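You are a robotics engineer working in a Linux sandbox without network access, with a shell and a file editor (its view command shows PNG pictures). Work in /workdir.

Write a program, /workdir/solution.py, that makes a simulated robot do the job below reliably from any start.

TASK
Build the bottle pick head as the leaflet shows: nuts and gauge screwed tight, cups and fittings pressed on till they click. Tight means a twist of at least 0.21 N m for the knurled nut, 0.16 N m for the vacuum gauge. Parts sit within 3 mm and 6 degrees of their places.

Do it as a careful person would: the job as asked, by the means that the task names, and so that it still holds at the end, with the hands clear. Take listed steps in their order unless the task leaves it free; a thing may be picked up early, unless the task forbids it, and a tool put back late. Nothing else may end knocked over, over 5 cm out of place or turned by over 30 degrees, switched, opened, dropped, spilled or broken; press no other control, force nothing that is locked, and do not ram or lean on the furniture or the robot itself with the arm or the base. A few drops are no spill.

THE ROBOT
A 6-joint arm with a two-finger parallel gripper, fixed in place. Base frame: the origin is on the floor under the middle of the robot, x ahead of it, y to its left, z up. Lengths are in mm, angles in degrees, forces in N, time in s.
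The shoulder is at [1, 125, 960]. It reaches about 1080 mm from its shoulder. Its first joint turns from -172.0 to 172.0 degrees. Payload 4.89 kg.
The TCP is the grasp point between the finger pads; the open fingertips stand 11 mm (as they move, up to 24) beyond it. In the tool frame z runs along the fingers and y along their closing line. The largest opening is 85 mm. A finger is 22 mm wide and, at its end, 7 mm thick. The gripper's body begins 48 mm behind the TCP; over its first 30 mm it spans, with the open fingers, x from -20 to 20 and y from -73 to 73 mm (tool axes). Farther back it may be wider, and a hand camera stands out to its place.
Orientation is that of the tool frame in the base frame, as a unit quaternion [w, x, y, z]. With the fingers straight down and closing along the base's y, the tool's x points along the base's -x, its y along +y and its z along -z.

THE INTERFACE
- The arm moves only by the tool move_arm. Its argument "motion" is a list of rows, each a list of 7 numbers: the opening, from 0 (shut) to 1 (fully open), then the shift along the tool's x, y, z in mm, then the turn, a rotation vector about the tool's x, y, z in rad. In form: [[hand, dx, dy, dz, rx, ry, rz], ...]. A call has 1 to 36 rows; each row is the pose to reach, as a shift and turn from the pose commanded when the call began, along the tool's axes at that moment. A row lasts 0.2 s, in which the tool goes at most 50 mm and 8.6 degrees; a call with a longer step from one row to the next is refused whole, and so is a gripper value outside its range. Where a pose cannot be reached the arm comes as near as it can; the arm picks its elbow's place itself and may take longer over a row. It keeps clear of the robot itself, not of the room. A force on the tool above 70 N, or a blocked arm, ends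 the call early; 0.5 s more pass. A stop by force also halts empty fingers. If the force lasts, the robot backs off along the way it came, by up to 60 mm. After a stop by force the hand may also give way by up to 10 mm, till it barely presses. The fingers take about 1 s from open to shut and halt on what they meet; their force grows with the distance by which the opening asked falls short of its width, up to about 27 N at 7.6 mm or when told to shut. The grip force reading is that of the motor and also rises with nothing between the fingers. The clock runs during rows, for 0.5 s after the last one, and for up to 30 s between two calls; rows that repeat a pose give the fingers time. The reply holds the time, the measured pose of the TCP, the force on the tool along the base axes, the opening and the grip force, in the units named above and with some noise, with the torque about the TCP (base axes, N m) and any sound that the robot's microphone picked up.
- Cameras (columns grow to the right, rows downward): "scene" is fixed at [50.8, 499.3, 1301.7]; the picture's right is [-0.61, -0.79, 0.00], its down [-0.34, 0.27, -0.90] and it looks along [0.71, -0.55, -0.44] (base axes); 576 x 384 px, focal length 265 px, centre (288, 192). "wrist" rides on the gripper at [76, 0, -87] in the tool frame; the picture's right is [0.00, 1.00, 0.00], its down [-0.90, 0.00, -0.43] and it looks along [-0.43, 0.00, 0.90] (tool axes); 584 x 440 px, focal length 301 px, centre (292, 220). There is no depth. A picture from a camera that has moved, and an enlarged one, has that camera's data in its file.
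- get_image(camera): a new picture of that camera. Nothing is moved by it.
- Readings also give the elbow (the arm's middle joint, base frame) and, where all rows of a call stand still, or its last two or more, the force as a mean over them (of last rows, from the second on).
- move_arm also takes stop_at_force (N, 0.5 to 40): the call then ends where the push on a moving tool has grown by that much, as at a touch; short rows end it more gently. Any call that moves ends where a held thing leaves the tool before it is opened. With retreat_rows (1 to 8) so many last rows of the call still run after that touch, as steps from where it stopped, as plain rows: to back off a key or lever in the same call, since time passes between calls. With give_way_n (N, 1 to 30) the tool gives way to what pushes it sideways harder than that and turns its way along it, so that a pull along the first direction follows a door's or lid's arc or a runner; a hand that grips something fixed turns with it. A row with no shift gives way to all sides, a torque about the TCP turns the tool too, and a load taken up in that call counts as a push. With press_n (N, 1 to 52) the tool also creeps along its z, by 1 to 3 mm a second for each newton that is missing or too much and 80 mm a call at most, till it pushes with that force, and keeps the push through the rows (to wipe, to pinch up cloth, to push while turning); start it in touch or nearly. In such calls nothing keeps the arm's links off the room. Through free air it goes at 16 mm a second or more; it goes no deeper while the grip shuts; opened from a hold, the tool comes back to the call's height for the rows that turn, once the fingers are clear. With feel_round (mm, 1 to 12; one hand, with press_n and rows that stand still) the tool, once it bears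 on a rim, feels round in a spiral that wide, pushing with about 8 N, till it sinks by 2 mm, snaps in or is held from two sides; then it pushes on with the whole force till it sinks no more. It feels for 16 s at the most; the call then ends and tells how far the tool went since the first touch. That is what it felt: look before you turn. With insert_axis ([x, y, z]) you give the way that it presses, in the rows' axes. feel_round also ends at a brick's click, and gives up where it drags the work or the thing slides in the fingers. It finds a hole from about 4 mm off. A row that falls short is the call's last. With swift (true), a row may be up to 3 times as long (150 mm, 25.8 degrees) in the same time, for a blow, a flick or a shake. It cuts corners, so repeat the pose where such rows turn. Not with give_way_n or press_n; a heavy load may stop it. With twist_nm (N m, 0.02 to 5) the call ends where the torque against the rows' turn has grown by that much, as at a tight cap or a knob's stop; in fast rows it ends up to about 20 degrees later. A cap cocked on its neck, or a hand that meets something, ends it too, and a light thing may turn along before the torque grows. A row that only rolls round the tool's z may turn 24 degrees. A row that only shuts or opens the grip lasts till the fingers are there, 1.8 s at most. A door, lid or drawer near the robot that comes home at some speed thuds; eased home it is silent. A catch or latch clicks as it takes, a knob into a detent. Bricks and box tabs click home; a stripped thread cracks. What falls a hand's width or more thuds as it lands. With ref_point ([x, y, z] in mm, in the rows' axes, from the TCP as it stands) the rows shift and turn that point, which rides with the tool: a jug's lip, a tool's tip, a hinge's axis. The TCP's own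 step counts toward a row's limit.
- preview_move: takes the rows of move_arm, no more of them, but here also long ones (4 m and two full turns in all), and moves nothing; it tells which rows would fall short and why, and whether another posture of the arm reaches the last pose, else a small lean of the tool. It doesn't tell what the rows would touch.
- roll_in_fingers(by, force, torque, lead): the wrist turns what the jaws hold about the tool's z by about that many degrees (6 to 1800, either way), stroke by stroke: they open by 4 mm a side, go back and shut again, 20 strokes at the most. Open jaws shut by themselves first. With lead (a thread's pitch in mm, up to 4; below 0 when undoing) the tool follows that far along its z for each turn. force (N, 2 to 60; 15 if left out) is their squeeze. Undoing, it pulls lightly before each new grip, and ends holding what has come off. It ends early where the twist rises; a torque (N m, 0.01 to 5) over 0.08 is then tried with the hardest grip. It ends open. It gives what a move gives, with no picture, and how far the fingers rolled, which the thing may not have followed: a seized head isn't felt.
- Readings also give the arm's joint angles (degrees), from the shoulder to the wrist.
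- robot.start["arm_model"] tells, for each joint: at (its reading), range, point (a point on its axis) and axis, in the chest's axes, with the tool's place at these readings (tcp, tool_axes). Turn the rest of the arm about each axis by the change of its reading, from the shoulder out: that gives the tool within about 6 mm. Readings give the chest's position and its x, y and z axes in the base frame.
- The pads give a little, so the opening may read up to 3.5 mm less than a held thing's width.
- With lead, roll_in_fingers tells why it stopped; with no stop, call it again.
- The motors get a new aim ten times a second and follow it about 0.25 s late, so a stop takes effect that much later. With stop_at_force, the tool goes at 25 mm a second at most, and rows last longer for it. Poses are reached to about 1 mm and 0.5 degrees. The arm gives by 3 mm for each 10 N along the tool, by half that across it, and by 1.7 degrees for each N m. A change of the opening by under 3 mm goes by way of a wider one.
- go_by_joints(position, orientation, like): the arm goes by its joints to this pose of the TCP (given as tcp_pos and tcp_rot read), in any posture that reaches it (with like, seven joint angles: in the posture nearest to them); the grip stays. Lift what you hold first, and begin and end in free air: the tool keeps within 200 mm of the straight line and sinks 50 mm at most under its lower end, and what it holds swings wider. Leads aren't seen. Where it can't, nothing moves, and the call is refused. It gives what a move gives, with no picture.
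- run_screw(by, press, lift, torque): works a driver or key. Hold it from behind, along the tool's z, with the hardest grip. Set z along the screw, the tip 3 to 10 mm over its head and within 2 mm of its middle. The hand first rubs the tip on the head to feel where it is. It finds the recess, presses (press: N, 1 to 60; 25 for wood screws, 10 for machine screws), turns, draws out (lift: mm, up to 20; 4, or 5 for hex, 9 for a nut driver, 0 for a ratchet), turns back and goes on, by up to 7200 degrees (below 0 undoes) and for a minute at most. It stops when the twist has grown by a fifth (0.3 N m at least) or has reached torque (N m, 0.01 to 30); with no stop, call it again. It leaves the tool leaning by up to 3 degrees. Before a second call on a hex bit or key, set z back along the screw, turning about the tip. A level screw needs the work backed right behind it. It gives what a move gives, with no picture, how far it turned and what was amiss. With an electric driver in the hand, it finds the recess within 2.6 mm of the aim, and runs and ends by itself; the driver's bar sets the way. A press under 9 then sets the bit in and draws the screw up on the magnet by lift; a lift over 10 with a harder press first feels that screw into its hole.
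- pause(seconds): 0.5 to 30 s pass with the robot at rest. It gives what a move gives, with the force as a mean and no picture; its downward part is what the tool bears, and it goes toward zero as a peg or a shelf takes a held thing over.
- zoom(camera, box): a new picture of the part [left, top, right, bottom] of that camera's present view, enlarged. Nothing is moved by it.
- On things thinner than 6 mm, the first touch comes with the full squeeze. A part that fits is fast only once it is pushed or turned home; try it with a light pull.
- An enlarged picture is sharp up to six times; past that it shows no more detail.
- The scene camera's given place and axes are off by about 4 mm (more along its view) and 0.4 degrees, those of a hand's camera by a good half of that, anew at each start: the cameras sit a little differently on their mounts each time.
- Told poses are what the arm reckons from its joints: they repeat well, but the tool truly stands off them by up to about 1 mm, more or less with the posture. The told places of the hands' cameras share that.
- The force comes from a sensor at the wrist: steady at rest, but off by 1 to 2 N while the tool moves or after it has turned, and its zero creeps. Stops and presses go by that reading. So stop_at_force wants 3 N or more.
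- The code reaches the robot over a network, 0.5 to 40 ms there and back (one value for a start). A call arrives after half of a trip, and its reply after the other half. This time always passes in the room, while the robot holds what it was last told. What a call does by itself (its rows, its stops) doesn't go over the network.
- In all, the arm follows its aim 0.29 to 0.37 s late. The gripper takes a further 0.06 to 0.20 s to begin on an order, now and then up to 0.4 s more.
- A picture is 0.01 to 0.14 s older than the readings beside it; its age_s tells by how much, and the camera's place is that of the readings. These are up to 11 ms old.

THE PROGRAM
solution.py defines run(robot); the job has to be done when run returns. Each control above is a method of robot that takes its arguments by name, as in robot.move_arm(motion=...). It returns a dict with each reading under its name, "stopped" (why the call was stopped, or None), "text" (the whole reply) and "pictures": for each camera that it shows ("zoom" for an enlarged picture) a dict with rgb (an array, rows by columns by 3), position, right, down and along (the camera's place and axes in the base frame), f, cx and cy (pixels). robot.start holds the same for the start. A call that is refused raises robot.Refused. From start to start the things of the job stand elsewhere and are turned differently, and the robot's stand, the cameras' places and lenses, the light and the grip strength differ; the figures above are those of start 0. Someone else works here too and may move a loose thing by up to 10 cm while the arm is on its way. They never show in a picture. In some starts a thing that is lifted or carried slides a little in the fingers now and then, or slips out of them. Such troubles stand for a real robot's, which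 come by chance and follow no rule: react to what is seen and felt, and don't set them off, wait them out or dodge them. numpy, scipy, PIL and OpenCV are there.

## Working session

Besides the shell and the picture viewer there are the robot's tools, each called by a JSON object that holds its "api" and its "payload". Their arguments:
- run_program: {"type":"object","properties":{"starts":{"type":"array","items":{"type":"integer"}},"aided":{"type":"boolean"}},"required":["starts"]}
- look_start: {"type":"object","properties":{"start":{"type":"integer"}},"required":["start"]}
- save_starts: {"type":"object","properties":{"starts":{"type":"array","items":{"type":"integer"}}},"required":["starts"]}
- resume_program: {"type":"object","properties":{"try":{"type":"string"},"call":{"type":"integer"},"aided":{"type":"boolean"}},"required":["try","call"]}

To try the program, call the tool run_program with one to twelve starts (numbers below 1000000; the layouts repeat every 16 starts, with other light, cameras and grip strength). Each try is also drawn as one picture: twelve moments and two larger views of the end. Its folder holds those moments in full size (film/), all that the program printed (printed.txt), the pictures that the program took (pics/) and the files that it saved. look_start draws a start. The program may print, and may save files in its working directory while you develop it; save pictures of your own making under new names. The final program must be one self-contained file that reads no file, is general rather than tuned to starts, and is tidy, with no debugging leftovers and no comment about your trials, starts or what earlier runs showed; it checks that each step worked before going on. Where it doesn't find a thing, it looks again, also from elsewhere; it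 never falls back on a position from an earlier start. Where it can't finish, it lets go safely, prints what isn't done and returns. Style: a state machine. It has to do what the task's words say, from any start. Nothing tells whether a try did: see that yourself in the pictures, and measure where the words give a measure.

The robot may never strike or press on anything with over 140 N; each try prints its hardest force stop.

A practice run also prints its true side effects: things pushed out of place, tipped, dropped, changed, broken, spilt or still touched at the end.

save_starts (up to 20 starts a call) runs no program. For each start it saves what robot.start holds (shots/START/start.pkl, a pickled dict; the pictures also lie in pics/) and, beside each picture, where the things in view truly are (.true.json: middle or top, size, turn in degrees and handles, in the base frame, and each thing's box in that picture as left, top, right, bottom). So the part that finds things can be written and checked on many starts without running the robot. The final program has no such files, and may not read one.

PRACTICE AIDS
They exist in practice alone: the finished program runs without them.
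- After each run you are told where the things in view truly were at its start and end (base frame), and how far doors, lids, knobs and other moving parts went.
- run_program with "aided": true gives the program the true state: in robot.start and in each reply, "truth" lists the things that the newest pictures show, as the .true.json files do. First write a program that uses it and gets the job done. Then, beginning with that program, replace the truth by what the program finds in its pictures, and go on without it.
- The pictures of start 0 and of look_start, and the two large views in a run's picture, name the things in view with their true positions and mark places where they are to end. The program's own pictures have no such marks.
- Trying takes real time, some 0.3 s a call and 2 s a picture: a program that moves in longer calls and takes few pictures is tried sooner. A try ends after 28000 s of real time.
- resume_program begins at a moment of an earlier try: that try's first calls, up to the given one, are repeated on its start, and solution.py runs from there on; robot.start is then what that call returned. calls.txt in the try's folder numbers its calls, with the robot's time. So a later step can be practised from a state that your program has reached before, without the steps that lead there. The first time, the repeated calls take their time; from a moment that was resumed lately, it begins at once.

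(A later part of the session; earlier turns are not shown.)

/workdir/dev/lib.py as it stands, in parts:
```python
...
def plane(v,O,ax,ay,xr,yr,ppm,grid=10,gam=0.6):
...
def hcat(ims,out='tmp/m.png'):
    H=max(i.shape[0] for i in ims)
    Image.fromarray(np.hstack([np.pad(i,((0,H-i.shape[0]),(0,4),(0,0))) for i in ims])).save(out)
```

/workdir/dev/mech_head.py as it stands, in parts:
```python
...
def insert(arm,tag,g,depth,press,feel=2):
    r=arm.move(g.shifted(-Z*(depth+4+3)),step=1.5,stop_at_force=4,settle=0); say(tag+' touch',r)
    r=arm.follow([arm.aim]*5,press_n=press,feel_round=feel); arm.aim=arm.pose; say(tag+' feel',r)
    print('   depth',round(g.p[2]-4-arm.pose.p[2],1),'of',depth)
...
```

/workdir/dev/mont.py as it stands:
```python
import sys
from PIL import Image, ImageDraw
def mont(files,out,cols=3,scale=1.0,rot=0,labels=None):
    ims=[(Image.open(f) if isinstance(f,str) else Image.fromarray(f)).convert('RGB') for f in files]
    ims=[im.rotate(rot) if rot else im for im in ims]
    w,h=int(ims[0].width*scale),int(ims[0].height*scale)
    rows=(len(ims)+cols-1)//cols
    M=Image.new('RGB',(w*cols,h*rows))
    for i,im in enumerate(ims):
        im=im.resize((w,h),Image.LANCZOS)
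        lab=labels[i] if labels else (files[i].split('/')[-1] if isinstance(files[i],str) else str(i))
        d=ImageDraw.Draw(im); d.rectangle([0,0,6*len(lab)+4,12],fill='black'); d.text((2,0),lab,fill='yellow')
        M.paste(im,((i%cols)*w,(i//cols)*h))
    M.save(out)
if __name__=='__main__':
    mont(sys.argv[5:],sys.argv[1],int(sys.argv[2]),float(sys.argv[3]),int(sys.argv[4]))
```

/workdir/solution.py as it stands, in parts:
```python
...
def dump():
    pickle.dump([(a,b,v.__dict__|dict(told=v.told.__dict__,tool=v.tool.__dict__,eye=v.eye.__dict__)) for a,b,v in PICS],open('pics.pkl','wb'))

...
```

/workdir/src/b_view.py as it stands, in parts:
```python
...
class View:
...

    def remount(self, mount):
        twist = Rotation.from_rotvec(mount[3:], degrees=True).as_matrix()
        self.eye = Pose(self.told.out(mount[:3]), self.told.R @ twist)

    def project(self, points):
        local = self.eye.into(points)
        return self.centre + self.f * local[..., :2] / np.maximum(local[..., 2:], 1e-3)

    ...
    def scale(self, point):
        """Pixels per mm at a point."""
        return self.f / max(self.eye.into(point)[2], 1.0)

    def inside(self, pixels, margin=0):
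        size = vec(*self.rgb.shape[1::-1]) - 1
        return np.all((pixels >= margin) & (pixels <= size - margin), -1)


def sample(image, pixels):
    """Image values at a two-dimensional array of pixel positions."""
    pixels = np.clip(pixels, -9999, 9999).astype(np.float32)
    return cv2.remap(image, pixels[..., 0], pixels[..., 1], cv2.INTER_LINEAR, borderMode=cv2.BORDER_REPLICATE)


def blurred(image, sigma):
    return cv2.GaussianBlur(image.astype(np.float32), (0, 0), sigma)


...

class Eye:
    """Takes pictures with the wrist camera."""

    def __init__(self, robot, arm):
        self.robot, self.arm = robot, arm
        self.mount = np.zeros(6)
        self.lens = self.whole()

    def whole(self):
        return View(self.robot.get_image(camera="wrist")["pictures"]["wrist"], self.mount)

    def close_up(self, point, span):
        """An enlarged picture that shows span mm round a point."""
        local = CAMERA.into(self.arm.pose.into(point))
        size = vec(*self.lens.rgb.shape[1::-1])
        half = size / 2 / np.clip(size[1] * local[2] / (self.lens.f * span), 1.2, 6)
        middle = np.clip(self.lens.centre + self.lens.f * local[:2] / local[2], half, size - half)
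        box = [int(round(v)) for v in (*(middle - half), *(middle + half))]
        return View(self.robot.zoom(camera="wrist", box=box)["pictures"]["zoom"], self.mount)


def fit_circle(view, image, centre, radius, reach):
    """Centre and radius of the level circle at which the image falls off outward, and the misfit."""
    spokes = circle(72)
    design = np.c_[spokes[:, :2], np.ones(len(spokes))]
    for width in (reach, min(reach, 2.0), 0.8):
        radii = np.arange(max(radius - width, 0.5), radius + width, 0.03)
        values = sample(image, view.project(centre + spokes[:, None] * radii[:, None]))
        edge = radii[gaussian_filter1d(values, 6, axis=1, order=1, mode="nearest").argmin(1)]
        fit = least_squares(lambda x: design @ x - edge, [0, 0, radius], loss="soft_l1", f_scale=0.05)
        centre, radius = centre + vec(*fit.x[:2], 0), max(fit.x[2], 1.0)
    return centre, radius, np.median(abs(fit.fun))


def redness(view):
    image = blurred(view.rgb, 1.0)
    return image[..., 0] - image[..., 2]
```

```bash
cd /workdir && mkdir -p old && cp src/a_core.py src/b_view.py old/ && rm src/b_view.py && cat > src/a_core.py <<'E'
"""Builds the bottle pick head as its leaflet shows.

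Lengths are in mm and angles in degrees.  The job is a state machine (class
Job, at the end).  The sections before it hold the geometry, the arm, the
shapes of the things, the vision, the planner and the hand's skills.
"""
import itertools
from dataclasses import dataclass, field
from functools import cached_property, lru_cache

import cv2
import numpy as np
from scipy.ndimage import gaussian_filter1d, maximum_filter1d
from scipy.optimize import least_squares
from scipy.spatial.transform import Rotation


class Trouble(Exception):
    """A step did not go as planned."""


class Dropped(Trouble):
    """The held thing has left the fingers."""


# ---------------------------------------------------------------- geometry

X, Y, Z = np.eye(3)
DOWN = np.diag([-1.0, 1.0, -1.0])


def vec(*values):
    return np.array(values, float)


def norm(v):
    return np.sqrt(dot(v, v))


def dot(a, b):
    return np.einsum("...i,...i", a, b)


def unit(v):
    return v / np.maximum(norm(v), 1e-9)[..., None]


def level(v):
    return v * vec(1, 1, 0)


def angle(a, b):
    return np.degrees(np.arccos(np.clip(dot(unit(a), unit(b)), -1, 1)))


def heading(v):
    return np.degrees(np.arctan2(v[1], v[0]))


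def direction(yaw, tilt=90.0):
    """Unit vectors that lean from the vertical by tilt toward the heading yaw."""
    yaw, tilt = np.radians(np.broadcast_arrays(yaw, tilt))
    return np.stack([np.sin(tilt) * np.cos(yaw), np.sin(tilt) * np.sin(yaw), np.cos(tilt)], -1)


def circle(count):
    return level(direction(np.arange(count) * 360 / count))


def turn(axis, degrees):
    return cv2.Rodrigues(unit(axis) * np.radians(degrees))[0]


def swing(a, b):
    """The shortest rotation that takes direction a to direction b."""
    normal = np.cross(a, b)
    return turn(normal if norm(normal) > 1e-8 else np.cross(a, vec(0.6, 0.8, 0)), angle(a, b))


def lattice(*ranges):
    return np.stack(np.meshgrid(*ranges, indexing="ij"), -1).astype(float)


@dataclass
class Pose:
    p: np.ndarray
    R: np.ndarray = field(default_factory=lambda: np.eye(3))

    @property
    def axis(self):
        return self.R[:, 2]

    @property
    def inverse(self):
        return Pose(-self.p @ self.R, self.R.T)

    def __matmul__(self, other):
        return Pose(self.out(other.p), self.R @ other.R)

    def out(self, local):
        return self.p + np.asarray(local, float) @ self.R.T

    def into(self, point):
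        return (np.asarray(point, float) - self.p) @ self.R

    def at(self, *local):
        return Pose(self.out(local), self.R)

    def shifted(self, shift):
        return Pose(self.p + shift, self.R)

    def turned(self, rotation, about):
        return Pose(about + rotation @ (self.p - about), rotation @ self.R)

    def rotvec_to(self, other):
        return Rotation.from_matrix(self.R.T @ other.R).as_rotvec()

    def toward(self, other, share):
        return Pose(self.p + share * (other.p - self.p), self.R @ cv2.Rodrigues(share * self.rotvec_to(other))[0])

    def steps_to(self, other, step, turn_step=7.5):
        """Evenly spaced poses after this one, up to and with the other."""
        count = int(max(norm(other.p - self.p) / step, np.degrees(norm(self.rotvec_to(other))) / turn_step)) + 1
        return [self.toward(other, k / count) for k in range(1, count + 1)]


# --------------------------------------------------------------------- arm

UPPER_ARM, FOREARM, SIDE_OFFSET, WRIST_LINK, TOOL_LENGTH = 425.0, 392.0, 134.0, 100.0, 242.2
FULL_OPENING = 85.0
CAMERA = Pose(vec(76.0, 0, -87.15), turn(Y, -25.486) @ turn(Z, 90))


def fingertip(opening):
    """How far the fingertips stand beyond the TCP."""
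    return np.sqrt(57.2 ** 2 - (opening / 2 - 5) ** 2) - 32.6


def tool_axes(yaw, along=-Z):
    """Fingers pointing along a direction, with the camera looking toward the heading yaw."""
    return swing(-Z, along) @ turn(Z, yaw) @ DOWN


class Arm:
    """Moves the tool to poses in the base frame and keeps the last readings.

    Rows count from the commanded pose, which is not told and differs a little
    from the measured one, as the joints stick; aim is the estimate of it.
    """

    def __init__(self, robot):
        self.robot = robot
        model = robot.start["arm_model"]
        self.base = np.add(robot.start["chest position"], model["point"][0])
        self.limits = np.delete(np.array(model["range"], float), 2, 0)
        self.reply = robot.start
        self.bias = np.zeros(3)
        self.aim, self.doubt = self.pose, 1.0
        self.opening = min(self.width, FULL_OPENING)

    @property
    def pose(self):
        w, x, y, z = self.reply["tcp_rot"]
        return Pose(self.bias + self.reply["tcp_pos"], Rotation.from_quat([x, y, z, w]).as_matrix())

    @property
    def width(self):
        return self.reply["grip_width"]

    def solve(self, pose):
        """Joint angles for a pose (elbow up), and the chain of points from the elbow to the wrist."""
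        x, y, z = pose.R.T
        wrist = pose.p - TOOL_LENGTH * z - self.base
        q1 = np.arctan2(wrist[1], wrist[0]) - np.arcsin(min(1, SIDE_OFFSET / norm(wrist[:2])))
        ahead, left = vec(np.cos(q1), np.sin(q1), 0), vec(-np.sin(q1), np.cos(q1), 0)
        link = unit((z @ ahead) * Z - z[2] * ahead)
        fore = wrist - WRIST_LINK * link
        r, h = fore @ ahead, fore[2]
        q3 = np.arccos(min(1, (r * r + h * h - UPPER_ARM ** 2 - FOREARM ** 2) / (2 * UPPER_ARM * FOREARM)))
        q2 = np.arctan2(r, h) - np.arctan2(FOREARM * np.sin(q3), UPPER_ARM + FOREARM * np.cos(q3))
        q4 = q2 + q3 + np.arctan2(link[2], link @ ahead)
        joints = np.degrees([q1, q2, q3, q4, np.arccos(z @ left), np.arctan2(link @ y, -link @ x)])
        elbow = UPPER_ARM * (np.sin(q2) * ahead + np.cos(q2) * Z)
        return joints, self.base + np.array([elbow, fore - 127 * left, fore, wrist])

    def reaches(self, pose, spare=12.0):
        joints, chain = self.solve(pose)
        return bool(np.all(joints > self.limits[:, 0] + spare) and np.all(joints < self.limits[:, 1] - spare)
                    and abs(joints[4] - 90) < 80 - spare and norm(level(chain[2] - self.base)) > 200 + 3 * spare)

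    def yaw_of(self, pose):
        """The yaw of tool_axes, counted so that the last joint does not pass its ends between two of them."""
        yaw = heading(swing(pose.axis, -Z) @ -pose.R[:, 0])
        joints = self.solve(pose)[0]
        return yaw + 360 * round((joints[0] - joints[5] - yaw) / 360)

    def take(self, reply, aim=None):
        """Keeps a reply and weighs the measured pose against the one aimed at."""
        self.reply = reply
        now = self.pose
        if aim is None or reply["stopped"] or norm(aim.p - now.p) > 3 or norm(aim.rotvec_to(now)) > 0.02:
            self.aim, self.doubt = now, 1.0
        else:
            grown = self.doubt + 0.1 + (norm(aim.p - self.aim.p) / 150) ** 2
            self.doubt = grown / (grown + 1)
            self.aim = Pose(aim.toward(now, self.doubt).p, aim.toward(now, 0.4).R)
        return reply

    def follow(self, poses, **options):
        """One row for each pose, in as many calls as that takes; ends early if a call is stopped."""
        for first in range(0, len(poses), 36):
            chunk, aim = poses[first:first + 36], self.aim
            rows = np.array([[self.opening / FULL_OPENING, *aim.into(q.p), *aim.rotvec_to(q)] for q in chunk])
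            reply = self.robot.move_arm(motion=rows.tolist(), **options)
            self.take(reply, None if "press_n" in options else chunk[-1])
            if reply["stopped"] or norm(self.aim.p - chunk[-1].p) > 4 or norm(self.aim.rotvec_to(chunk[-1])) > 0.015:
                break
        return self.reply

    def move(self, *goals, step=40.0, settle=2, **options):
        legs = zip((self.aim,) + goals, goals)
        return self.follow([q for a, b in legs for q in a.steps_to(b, step)] + [goals[-1]] * settle, **options)

    def grip(self, opening):
        self.opening = float(opening)
        return self.follow([self.aim] * 2)
E
cat > dev/data1.py <<'E'

class View:
    def __init__(self, picture, mount=np.zeros(6)):
        self.rgb = np.ascontiguousarray(picture["rgb"], np.uint8)
        self.f = picture["f"]
        self.centre = vec(picture["cx"], picture["cy"]) - 0.5
        axes = np.stack([picture["right"], picture["down"], picture["along"]], 1)
        self.told = Pose(vec(*picture["position"]), Rotation.from_matrix(axes).as_matrix())
        self.tool = self.told @ CAMERA.inverse
        self.remount(mount)
E
python - <<'E'
s=open('old/b_view.py').read()
s=s[s.index('    def remount'):]
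s=s[:s.index('class Eye')]+s[s.index('def fit_circle'):]
s+='''
import pickle,time
np.set_printoptions(suppress=True,linewidth=200,precision=2)
LOG=dict(pics=[],truth=[])
class Eye:
    def __init__(self, robot, arm):
        self.robot, self.arm = robot, arm
        self.mount = np.zeros(6)
        self.lens = View(robot.start['pictures']['wrist'])
    def zoom(self,box,tag):
        r=self.robot.zoom(camera="wrist", box=box); LOG['pics'].append((tag,self.arm.width)); LOG['truth'].append(r.get('truth',[]))
        return View(r["pictures"]["zoom"], self.mount)
    def wide(self,tag):
        return [self.zoom([l,0,l+340,256],tag) for l in (0,244)]
    def close_up(self, point, span,tag):
        local = CAMERA.into(self.arm.pose.into(point))
        size = vec(*self.lens.rgb.shape[1::-1])
        half = size / 2 / np.clip(size[1] * local[2] / (self.lens.f * span), 1.2, 6)
        middle = np.clip(self.lens.centre + self.lens.f * local[:2] / local[2], half, size - half)
        return self.zoom([int(round(v)) for v in (*(middle - half), *(middle + half))],tag)
def vantage(arm,target,yaw,slope,distance,off):
    R=tool_axes(yaw,direction(yaw,180-slope+off))
    pose=Pose(target-distance*direction(yaw,180-slope)-R@CAMERA.p,R)
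    for lean in (0,8,-8,16,-16,24,32,40,48):
        q=pose.turned(turn(np.cross(target-arm.base,Z),lean),target)
        if arm.reaches(q): return q
    print('no vantage',target,yaw)
def travel(arm,goal,low):
    a=arm.aim; y0,y1=arm.yaw_of(a),arm.yaw_of(goal)
    n=int(max(norm(goal.p-a.p)/38,np.hypot(y1-y0,angle(a.axis,goal.axis))/7))+1
    poses=[]
    for s in np.arange(1,n+1)/n:
        q=Pose(a.p+s*(goal.p-a.p),tool_axes(y0+s*(y1-y0),unit(a.axis+s*(goal.axis-a.axis))))
        if s<1: q.p[2]=max(q.p[2],low)
        poses.append(q)
    for k in range(3):
        r=arm.move(*poses,step=45)
        if r['stopped']: print('STOP',r['stopped'])
        if norm(arm.pose.p-goal.p)<5 and angle(arm.pose.R[:,0],goal.R[:,0])<2: break
        print('short',arm.pose.p,goal.p,r['text'][-200:]); poses=[goal]
def find_rings(views,centre,reach):
    steps=np.arange(-reach,reach,1.5); pts=centre+lattice(steps,steps,[0])[:,:,0]
    off=lattice(*[np.arange(-13,14)*1.5]*2); r=norm(off)
    best=np.zeros((2,)+pts.shape[:2])
    for v in views:
        im=blurred(v.rgb,0.7)+8; uv=v.project(pts); ch=sample((im[...,0]-im[...,2])/(im[...,0]+im[...,2]),uv)
        resp=[]
        for spoke in circle(6):
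            sec=unit(off)@spoke[:2]>0.8; a=(r>10)&(r<13.5)&sec
            for b in ((r>16)&(r<19)&sec,(r>4.5)&(r<7.5)&sec): resp.append(cv2.filter2D(ch,-1,a/a.sum()-b/b.sum()))
        best=np.maximum(best,np.array([-np.max(resp,0),np.min(resp,0)])*v.inside(uv,12))
    out=[pts.reshape(-1,3)[b.argmax()] for b in best]
    print('rings',best.max((1,2)),norm(out[0]-out[1]).round(1),[b[norm(pts-o)>20].max().round(3) for b,o in zip(best,out)])
    if best.max((1,2)).min()>0.04 and abs(norm(out[0]-out[1])-170)<15: return out
def calib(arm,eye,rings):
    obs=[]; yaw=heading(rings[0]-rings[1])-90; bias=[]
    for i,L in ((0,[(0,0,170),(0,-25,80),(0,0,70),(-110,0,70)]),(1,[(0,20,80),(110,0,70),(0,0,70)])):
        for roll,tilt,h in L:
            R=turn(Z,heading(rings[i]-arm.base)-10+roll)@turn(Y,tilt)@DOWN
            P=Pose(rings[i]-R[:,2]*h,R)
            if not arm.reaches(P): print('cal unreachable',i,roll,tilt); continue
            travel(arm,P,865)
            v=eye.close_up(rings[i],60,'cal'); bias.append(v.tool.p-arm.pose.p)
            c,r,e=fit_circle(v,redness(v)*(2*i-1),rings[i],13.9,8)
            if e>0.1 or abs(r-13.9)>0.8: print('bad ring',r,e)
            obs.append((i,v,v.project(c)))
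    def res(x):
        o=[]
        for j,v,uv in obs:
            v.remount(x[:6]); P=x[6+3*j:9+3*j]
            o.append((v.project(P)-uv)/v.f*180)
        return np.r_[np.ravel(o),x[:3]*0.03,x[3:6]*0.4,(x[8]-x[11])*0.3]
    x=least_squares(res,np.r_[np.zeros(6),rings[0],rings[1]]).x
    print('cal',x,res(x)[:-7].std().round(3),'bias',np.mean(bias,0),np.std(bias,0))
    eye.mount=x[:6]; LOG['cal']=x; LOG['bias']=np.mean(bias,0)
    b,r=x[6:9],x[9:12]
    return Pose((b+r)/2,turn(Z,heading(b-r)-90))
def run(robot):
    arm=Arm(robot); eye=Eye(robot,arm)
    try:
        arm.move(Pose(vec(*arm.aim.p[:2],max(arm.aim.p[2],1100)),arm.aim.R))
        for b in (15,55,-30,-70):
            C=level(arm.base)+direction(b)*640+Z*792
            travel(arm,vantage(arm,C,b,24,480,12),1100)
            rings=find_rings(eye.wide('find'),C,450)
            if rings: break
        M=calib(arm,eye,rings); yaw=heading(M.R[:,0])
        shots=[(-70,v,0,24) for v in (-450,-225,0,225,450)]+[(130,v,-90,16) for v in (400,80,-240)]+[(130,v,90,16) for v in (-400,-80,240)]
        for u,v,y,s in shots:
            travel(arm,vantage(arm,M.out([u,v,-52]),yaw+y,s,440,12),1040); eye.wide('survey')
        T=[]
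        for t in sum(LOG['truth'][::-1],[]):
            if not any(t['name']==u['name'] and norm(vec(*t['centre'])-u['centre'])<6 for u in T): T.append(t)
        T=[t for t in T if t['name'].split()[-1] in ('spring','sleeve','nut','cup','fitting','gauge','stem','bar')]
        T.sort(key=lambda t:-M.into(t['centre'])[1]); print(len(T),'parts')
        for k,t in enumerate(T):
            C=vec(*t['centre']); b=heading(C-arm.base)-10
            for y in (-75,0,75)[::1 if k%2 else -1]:
                q=vantage(arm,C,b+y,32,245,30)
                if q is None: continue
                q=q.shifted(unit(q.out(CAMERA.p)-C)*max(0,868-q.p[2])*1.3)
                travel(arm,q,875); eye.close_up(C,dict(stem=130,bar=260).get(t['name'].split()[-1],90),(k,t))
    finally:
        pickle.dump(LOG,open('log.pkl','wb'))
'''
open('dev/data1.py','a').write(s)
E
cat src/a_core.py dev/data1.py > solution.py; python -c "exec(open('solution.py').read()); print(CAMERA.R)"
```

```text
[[ 0.   -0.9  -0.43]
 [ 1.    0.    0.  ]
 [ 0.   -0.43  0.9 ]]
```

{"api": "run_program", "payload": {"starts": [49,50], "aided": true}}

```text
start 49: the program ran to its end; ended at 196 s after 147 calls; force stops 0; side effects: none; picture: runs/019_start49/film.png
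truly, at the start (base frame, mm): coil spring middle [563.0, 670.0, 752.0], turned -4.0 degrees; cup stem middle [471.0, 685.0, 790.0], turned 40.0 degrees; coil spring middle [479.0, 542.0, 770.0], turned 111.0 degrees; cup stem middle [505.0, 646.0, 790.0], turned 40.0 degrees; coil spring middle [267.0, 630.0, 752.0], turned -14.0 degrees; cup stem middle [538.0, 606.0, 790.0], turned 40.0 degrees; coil spring middle [427.0, 583.0, 770.0], turned 154.0 degrees; cup stem middle [571.0, 566.0, 790.0], turned 40.0 degrees; spacer sleeve middle [542.0, 507.0, 772.0], turned 98.0 degrees; spacer sleeve middle [556.0, 364.0, 774.0], turned -65.0 degrees; keeper bar middle [629.0, 273.0, 756.0], turned -46.0 degrees; suction cup middle [602.0, 163.0, 755.0], turned 60.0 degrees; suction cup middle [689.0, 143.0, 755.0], turned -63.0 degrees; suction cup middle [917.0, 251.0, 773.0], turned -114.0 degrees; suction cup middle [1050.0, 298.0, 755.0], turned -119.0 degrees; knurled nut middle [419.0, 352.0, 747.0], turned 171.0 degrees
truly, at the end (base frame, mm): coil spring middle [563.0, 670.0, 752.0], turned -4.0 degrees; cup stem middle [471.0, 685.0, 790.0], turned 40.0 degrees; coil spring middle [479.0, 542.0, 770.0], turned 111.0 degrees; cup stem middle [505.0, 646.0, 790.0], turned 40.0 degrees; coil spring middle [267.0, 630.0, 752.0], turned -14.0 degrees; cup stem middle [538.0, 606.0, 790.0], turned 40.0 degrees; coil spring middle [427.0, 583.0, 770.0], turned 154.0 degrees; cup stem middle [571.0, 566.0, 790.0], turned 40.0 degrees; spacer sleeve middle [542.0, 507.0, 772.0], turned 98.0 degrees; spacer sleeve middle [556.0, 364.0, 774.0], turned -65.0 degrees; keeper bar middle [629.0, 273.0, 756.0], turned -46.0 degrees; suction cup middle [602.0, 163.0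, 755.0], turned 60.0 degrees; suction cup middle [689.0, 143.0, 755.0], turned -63.0 degrees; suction cup middle [917.0, 251.0, 773.0], turned -114.0 degrees; suction cup middle [1050.0, 298.0, 755.0], turned -119.0 degrees; knurled nut middle [419.0, 352.0, 747.0], turned 171.0 degrees
rings [0.34 0.35] 168.6 [np.float64(0.009), np.float64(0.039)]
cal [ -0.88  -1.99  -1.55   0.08  -0.03   0.   589.7  428.28 792.56 709.93 308.18 792.63] 0.053 bias [-0.37  0.65  0.12] [0.2 0.2 0.2]
16 parts

start 50: the program ran to its end; ended at 208 s after 150 calls; force stops 0; side effects: none; picture: runs/019_start50/film.png
truly, at the start (base frame, mm): coil spring middle [122.0, 649.0, 748.0], turned 67.0 degrees; cup stem middle [137.0, 936.0, 790.0], turned 45.0 degrees; coil spring middle [30.0, 713.0, 752.0], turned -175.0 degrees; cup stem middle [174.0, 900.0, 790.0], turned 45.0 degrees; coil spring middle [398.0, 730.0, 752.0], turned 19.0 degrees; cup stem middle [211.0, 863.0, 790.0], turned 45.0 degrees; coil spring middle [236.0, 950.0, 752.0], turned -116.0 degrees; cup stem middle [247.0, 826.0, 790.0], turned 45.0 degrees; spacer sleeve middle [1.0, 945.0, 754.0], turned 10.0 degrees; spacer sleeve middle [38.0, 986.0, 754.0], turned 3.0 degrees; keeper bar middle [262.0, 542.0, 756.0], turned -44.0 degrees; suction cup middle [303.0, 403.0, 755.0], turned -110.0 degrees; suction cup middle [702.0, 361.0, 755.0], turned -47.0 degrees; suction cup middle [455.0, 293.0, 755.0], turned -37.0 degrees; suction cup middle [397.0, 382.0, 755.0], turned -122.0 degrees; knurled nut middle [-38.0, 860.0, 747.0], turned -147.0 degrees
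truly, at the end (base frame, mm): coil spring middle [122.0, 649.0, 748.0], turned 67.0 degrees; cup stem middle [137.0, 936.0, 790.0], turned 45.0 degrees; coil spring middle [30.0, 713.0, 752.0], turned -175.0 degrees; cup stem middle [174.0, 900.0, 790.0], turned 45.0 degrees; coil spring middle [398.0, 730.0, 752.0], turned 19.0 degrees; cup stem middle [211.0, 863.0, 790.0], turned 45.0 degrees; coil spring middle [236.0, 950.0, 752.0], turned -116.0 degrees; cup stem middle [247.0, 826.0, 790.0], turned 45.0 degrees; spacer sleeve middle [1.0, 945.0, 754.0], turned 10.0 degrees; spacer sleeve middle [38.0, 986.0, 754.0], turned 3.0 degrees; keeper bar middle [262.0, 542.0, 756.0], turned -44.0 degrees; suction cup middle [303.0, 403.0, 755.0], turned -110.0 degrees; suction cup middle [702.0, 361.0, 755.0], turned -47.0 degrees; suction cup middle [455.0, 293.0, 755.0], turned -37.0 degrees; suction cup middle [397.0, 382.0, 755.0], turned -122.0 degrees; knurled nut middle [-38.0, 860.0, 747.0], turned -147.0 degrees
rings [0.05 0.  ] 516.3 [np.float64(0.001), np.float64(0.001)]
rings [0.3  0.37] 169.7 [np.float64(0.025), np.float64(0.039)]
cal [  1.56   0.66  -2.71   0.15   0.    -0.   271.45 676.23 792.84 391.64 556.11 792.88] 0.02 bias [-0.71  1.13  0.31] [0.23 0.22 0.12]
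16 parts
```

```bash
cd /workdir
python - <<'E'
import sys; sys.path.insert(0,'dev')
from mont import mont
import glob
f=sorted(glob.glob('runs/019_start50/pics/*zoom.png'))
print(len(f))
mont([f[i] for i in (11,15,16,19,21,24)]+f[33:][0:48:8],'tmp/m.png',4,0.72,0)
import pickle
L=pickle.load(open('runs/019_start50/log.pkl','rb'))
print([(i,p[0][1]['name'],p[0][1]['tilt']) for i,p in enumerate(L['pics']) if type(p[0])==tuple][::3])
E
```

```text
81
[(33, 'spacer sleeve', 0), (36, 'spacer sleeve', 0), (39, 'knurled nut', 0), (42, 'cup stem', 0), (45, 'cup stem', 0), (48, 'coil spring', 0), (51, 'coil spring', 0), (54, 'cup stem', 0), (57, 'cup stem', 0), (60, 'coil spring', 90), (63, 'coil spring', 0), (66, 'keeper bar', 0), (69, 'suction cup', 0), (72, 'suction cup', 0), (75, 'suction cup', 0), (78, 'suction cup', 180)]
```

View /workdir/tmp/m.png

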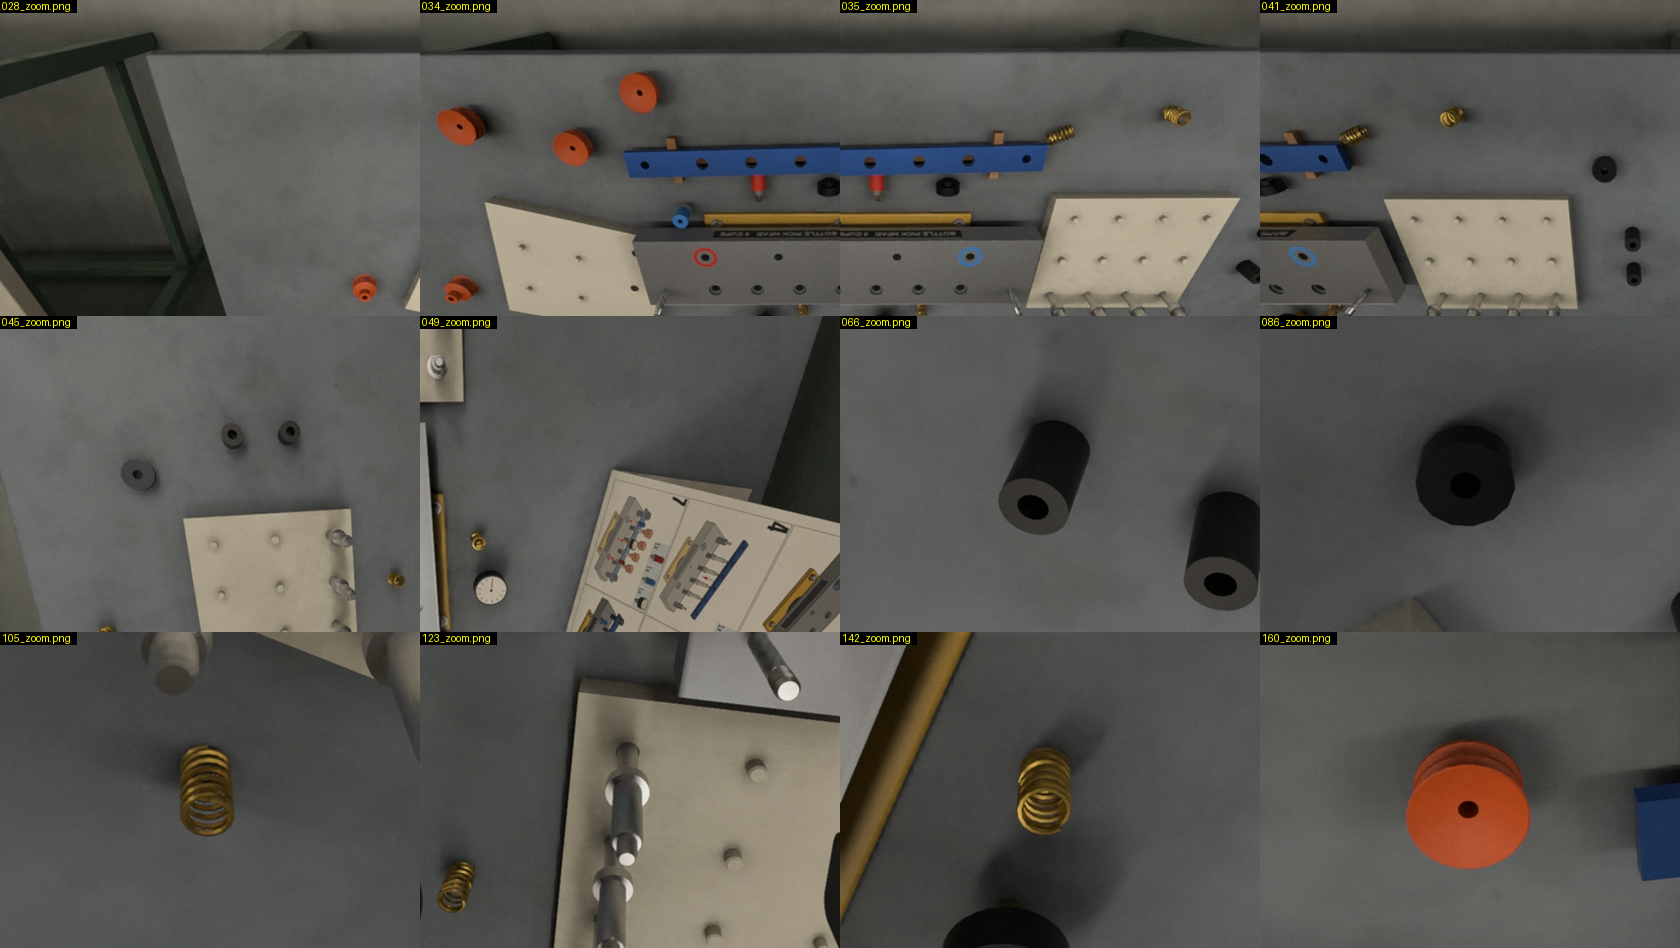

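```bash
cd /workdir && cat > tmp/t1.py <<'E'
exec(open('dev/lib.py').read()); exec(open('dev/data1.py').read())
import json
def load(run):
    L=pickle.load(open(run+'/log.pkl','rb')); V=[]
    for f in sorted(glob.glob(run+'/pics/*zoom.png')):
        d=json.load(open(f[:-3]+'json')); d['rgb']=np.array(Image.open(f).convert('RGB')); V.append(View(d,L['cal'][:6]))
    return L,V
L,V=load('runs/019_start50')
x=L['cal']; b,r=x[6:9],x[9:12]; M=Pose((b+r)/2,turn(Z,heading(b-r)-90))
t=L['pics'][60][0][1]; print(t)
ims=[plane(V[i],t['centre'],X,Y,(-20,20),(-20,20),10,5) for i in (60,61,62)]
hcat(ims,'tmp/a.png')
ims=[plane(V[i],M.out([0,0,-26]),M.R[:,1],M.R[:,0],vr,(-100,130),2.4,10) for i,vr in ((18,(190,440)),(14,(-420,-150)))]
hcat(ims,'tmp/b.png')
a,b=Image.open('tmp/a.png'),Image.open('tmp/b.png'); m=Image.new('RGB',(max(a.width,b.width),a.height+b.height)); m.paste(a,(0,0)); m.paste(b,(0,a.height)); m.save('tmp/m.png')
for n,(Md,T) in pickle.load(open('tmp/truths.pkl','rb')).items():
    for t in T:
        if n in(3,4) and t['name'].split()[-1] in('board','leaflet','rest'): print(t)
E
python tmp/t1.py
```

```text
{'name': 'coil spring', 'centre': [122.0, 649.0, 748.0], 'size': [16.0, 16.0, 25.0], 'yaw': 67.0, 'tilt': 90, 'foot_top_z': [738.0, 757.0]}
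{'name': 'stem board', 'centre': [530.0, 10.0, 753.0], 'size': [210.0, 170.0, 26.0], 'yaw': -90.0, 'tilt': 0, 'foot_top_z': [740.0, 766.0]}
{'name': 'cup board', 'centre': [680.0, -260.0, 753.0], 'size': [200.0, 176.0, 26.0], 'yaw': -90.0, 'tilt': 0, 'foot_top_z': [740.0, 766.0]}
{'name': 'leaflet', 'centre': [989.0, 146.0, 873.0], 'size': [420.0, 193.0, 265.0], 'yaw': -97.0, 'tilt': 0, 'foot_top_z': [740.0, 1005.0]}
```

View /workdir/tmp/m.png

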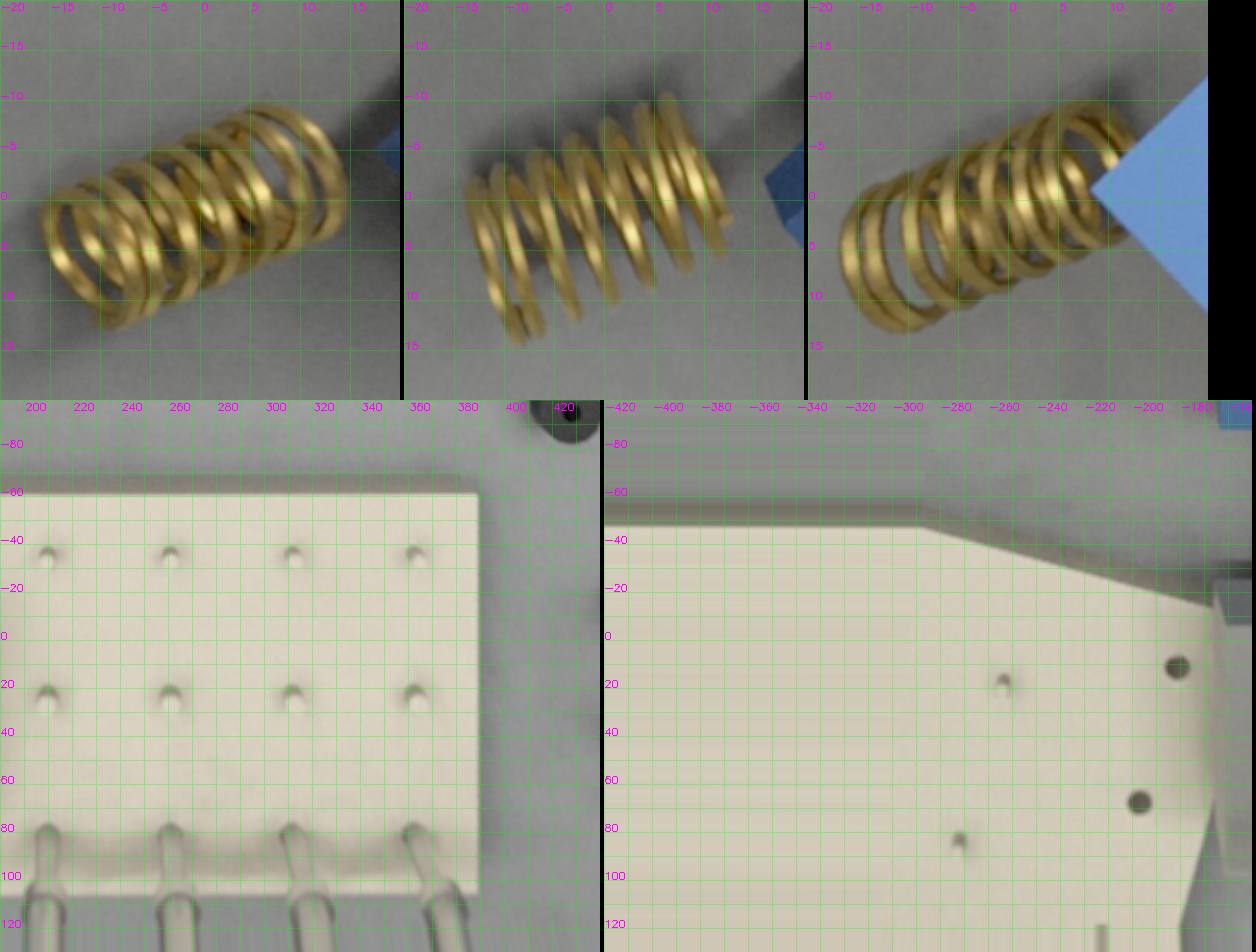

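```bash
cd /workdir && cat > tmp/t2.py <<'E'
exec(open('tmp/t1.py').read().split("L,V=load(")[0])
for run in ('runs/019_start50','runs/019_start49'):
    L,V=load(run); x=L['cal']
    print(json.load(open(run+'/pics/000_wrist.json')))
    for i,v in enumerate(V):
        if L['pics'][i][0] not in('survey','find'): continue
        for j in (0,1):
            P=x[6+3*j:9+3*j]
            if v.inside(v.project(P),25):
                c,r,e=fit_circle(v,redness(v)*(2*j-1),P,13.9,6)
                print(i,j,v.f,v.centre,(v.project(P)-v.centre)/v.f,'err mm',(v.project(c)-v.project(P))/v.scale(P),round(r,2),round(e,2))
E
python tmp/t2.py
```

```text
{'position': [186.6, 563.2, 1172.9], 'right': [0.0, 1.0, 0.0008], 'down': [0.9026, -0.0003, 0.4305], 'along': [0.4305, 0.0007, -0.9026], 'f': 301.2, 'cx': 292.0, 'cy': 220.0, 'age_s': 0.049}
2 1 517.3 [501.1 377.4] [ 0.1  -0.23] err mm [-0.67 -0.69] 13.86 0.09
3 0 517.3 [ 81.9 377.4] [ 0.44 -0.17] err mm [-0.52 -0.95] 13.91 0.13
3 1 517.3 [ 81.9 377.4] [ 0.1  -0.23] err mm [-0.59 -0.68] 13.83 0.07
12 1 517.3 [ 81.9 377.4] [ 0.84 -0.04] err mm [-0.28 -1.47] 13.96 0.15
14 0 517.3 [ 81.9 377.4] [ 0.71 -0.04] err mm [-0.34 -0.94] 14.05 0.16
14 1 517.3 [ 81.9 377.4] [ 0.32 -0.04] err mm [-0.32 -0.53] 13.89 0.14
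15 1 517.3 [501.1 377.4] [-0.2  -0.04] err mm [-0.62 -0.02] 13.88 0.13
16 0 517.3 [ 81.9 377.4] [ 0.19 -0.04] err mm [-0.43 -0.38] 13.98 0.1
17 0 517.3 [501.1 377.4] [-0.33 -0.04] err mm [-0.11  0.3 ] 14.02 0.13
17 1 517.3 [501.1 377.4] [-0.72 -0.04] err mm [-0.34  0.87] 14.01 0.14
19 0 517.3 [501.1 377.4] [-0.85 -0.04] err mm [-0.59  0.65] 14.09 0.17
23 0 517.3 [501.1 377.4] [-0.33 -0.2 ] err mm [-0.42 -0.38] 13.7 0.07
25 1 517.3 [501.1 377.4] [-0.43 -0.68] err mm [-0.7  -0.28] 13.74 0.06
30 1 517.3 [ 81.9 377.4] [ 0.34 -0.22] err mm [-0.63 -0.74] 13.67 0.08
32 0 517.3 [ 81.9 377.4] [ 0.42 -0.68] err mm [-0.32 -0.7 ] 13.8 0.07
{'position': [410.3, 414.1, 1197.0], 'right': [0.0001, 1.0, 0.0005], 'down': [0.9028, -0.0003, 0.4301], 'along': [0.4301, 0.0004, -0.9028], 'f': 301.2, 'cx': 292.0, 'cy': 220.0, 'age_s': 0.049}
1 0 517.3 [ 81.9 377.4] [ 0.61 -0.27] err mm [ 0.6  -1.71] 13.98 0.15
1 1 517.3 [ 81.9 377.4] [ 0.26 -0.11] err mm [ 0.5 -1. ] 13.96 0.15
10 1 517.3 [ 81.9 377.4] [ 0.85 -0.03] err mm [ 1.07 -1.87] 13.98 0.14
12 0 517.3 [ 81.9 377.4] [ 0.71 -0.03] err mm [ 0.91 -1.7 ] 14.04 0.15
12 1 517.3 [ 81.9 377.4] [ 0.32 -0.03] err mm [ 0.48 -1.06] 13.91 0.1
13 1 517.3 [501.1 377.4] [-0.2  -0.03] err mm [ 0.11 -0.14] 13.9 0.08
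14 0 517.3 [ 81.9 377.4] [ 0.2  -0.03] err mm [ 0.33 -0.78] 13.99 0.08
15 0 517.3 [501.1 377.4] [-0.32 -0.03] err mm [0.22 0.42] 13.98 0.1
15 1 517.3 [501.1 377.4] [-0.72 -0.03] err mm [0.37 1.14] 14.0 0.13
17 0 517.3 [501.1 377.4] [-0.85 -0.03] err mm [0.38 1.91] 14.1 0.18
21 0 517.3 [501.1 377.4] [-0.34 -0.2 ] err mm [0.05 0.2 ] 13.73 0.08
23 1 517.3 [501.1 377.4] [-0.42 -0.67] err mm [-1.02  0.4 ] 13.77 0.05
28 1 517.3 [ 81.9 377.4] [ 0.34 -0.2 ] err mm [-0.39 -0.75] 13.69 0.08
```

```bash
cd /workdir && cat > tmp/t2.py <<'E'
exec(open('tmp/t1.py').read().split("L,V=load(")[0])
for run in ('runs/019_start50','runs/019_start49'):
    L,V=load(run); x0=L['cal']; obs=[]
    for i,v in enumerate(V):
        if L['pics'][i][0] not in('survey','find','cal'): continue
        for j in (0,1):
            P=x0[6+3*j:9+3*j]
            if v.inside(v.project(P),25):
                c,r,e=fit_circle(v,redness(v)*(2*j-1),P,13.9,6)
                obs.append((j,v,v.project(c),v.f,v.scale(P)))
    for mode in ((0,0),(1,0),(0,1),(1,1)):
        def res(x):
            o=[]
            for j,v,uv,f,s in obs:
                v.remount(x[:6]); P=x[6+3*j:9+3*j]; q=(v.project(P)-v.centre)/f
                q=q*(1+mode[0]*x[12]/100+mode[1]*x[13]/100*(q@q))
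                o.append((v.centre+f*q-uv)/s)
            return np.r_[np.ravel(o),x[:3]*0.03,x[3:6]*0.4,(x[8]-x[11])*0.3,x[12:]*0.01]
        x=least_squares(res,np.r_[x0,0,0]).x
        print(mode,x,res(x)[:-9].std().round(3))
    print(x0)
E
python tmp/t2.py
```

```text
(0, 0) [  1.4    0.51  -2.65   0.07   0.05   0.16 271.47 676.34 793.01 391.73 556.18 792.98   0.     0.  ] 0.143
(1, 0) [  1.4    0.48  -2.09   0.07   0.05   0.16 271.46 676.35 792.95 391.73 556.17 792.91  -0.12   0.  ] 0.141
(0, 1) [  1.4    0.51  -2.74   0.07   0.05   0.16 271.47 676.34 793.02 391.74 556.18 792.99   0.     0.04] 0.142
(1, 1) [  1.41   0.48  -2.16   0.07   0.05   0.16 271.45 676.35 792.96 391.73 556.16 792.92  -0.14   0.06] 0.14
[  1.56   0.66  -2.71   0.15   0.    -0.   271.45 676.23 792.84 391.64 556.11 792.88]
(0, 0) [ -0.52  -2.18  -1.06   0.03  -0.11   0.28 589.74 428.42 792.49 709.93 308.25 792.43   0.     0.  ] 0.137
(1, 0) [ -0.5   -2.19  -2.55   0.02  -0.11   0.27 589.74 428.46 792.45 709.88 308.28 792.44   0.36   0.  ] 0.124
(0, 1) [ -0.52  -2.19  -1.31   0.02  -0.11   0.28 589.73 428.43 792.51 709.93 308.25 792.46   0.     0.1 ] 0.134
(1, 1) [ -0.5   -2.19  -2.57   0.02  -0.11   0.27 589.73 428.46 792.46 709.88 308.27 792.45   0.34   0.05] 0.123
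[ -0.88  -1.99  -1.55   0.08  -0.03   0.   589.7  428.28 792.56 709.93 308.18 792.63]
```

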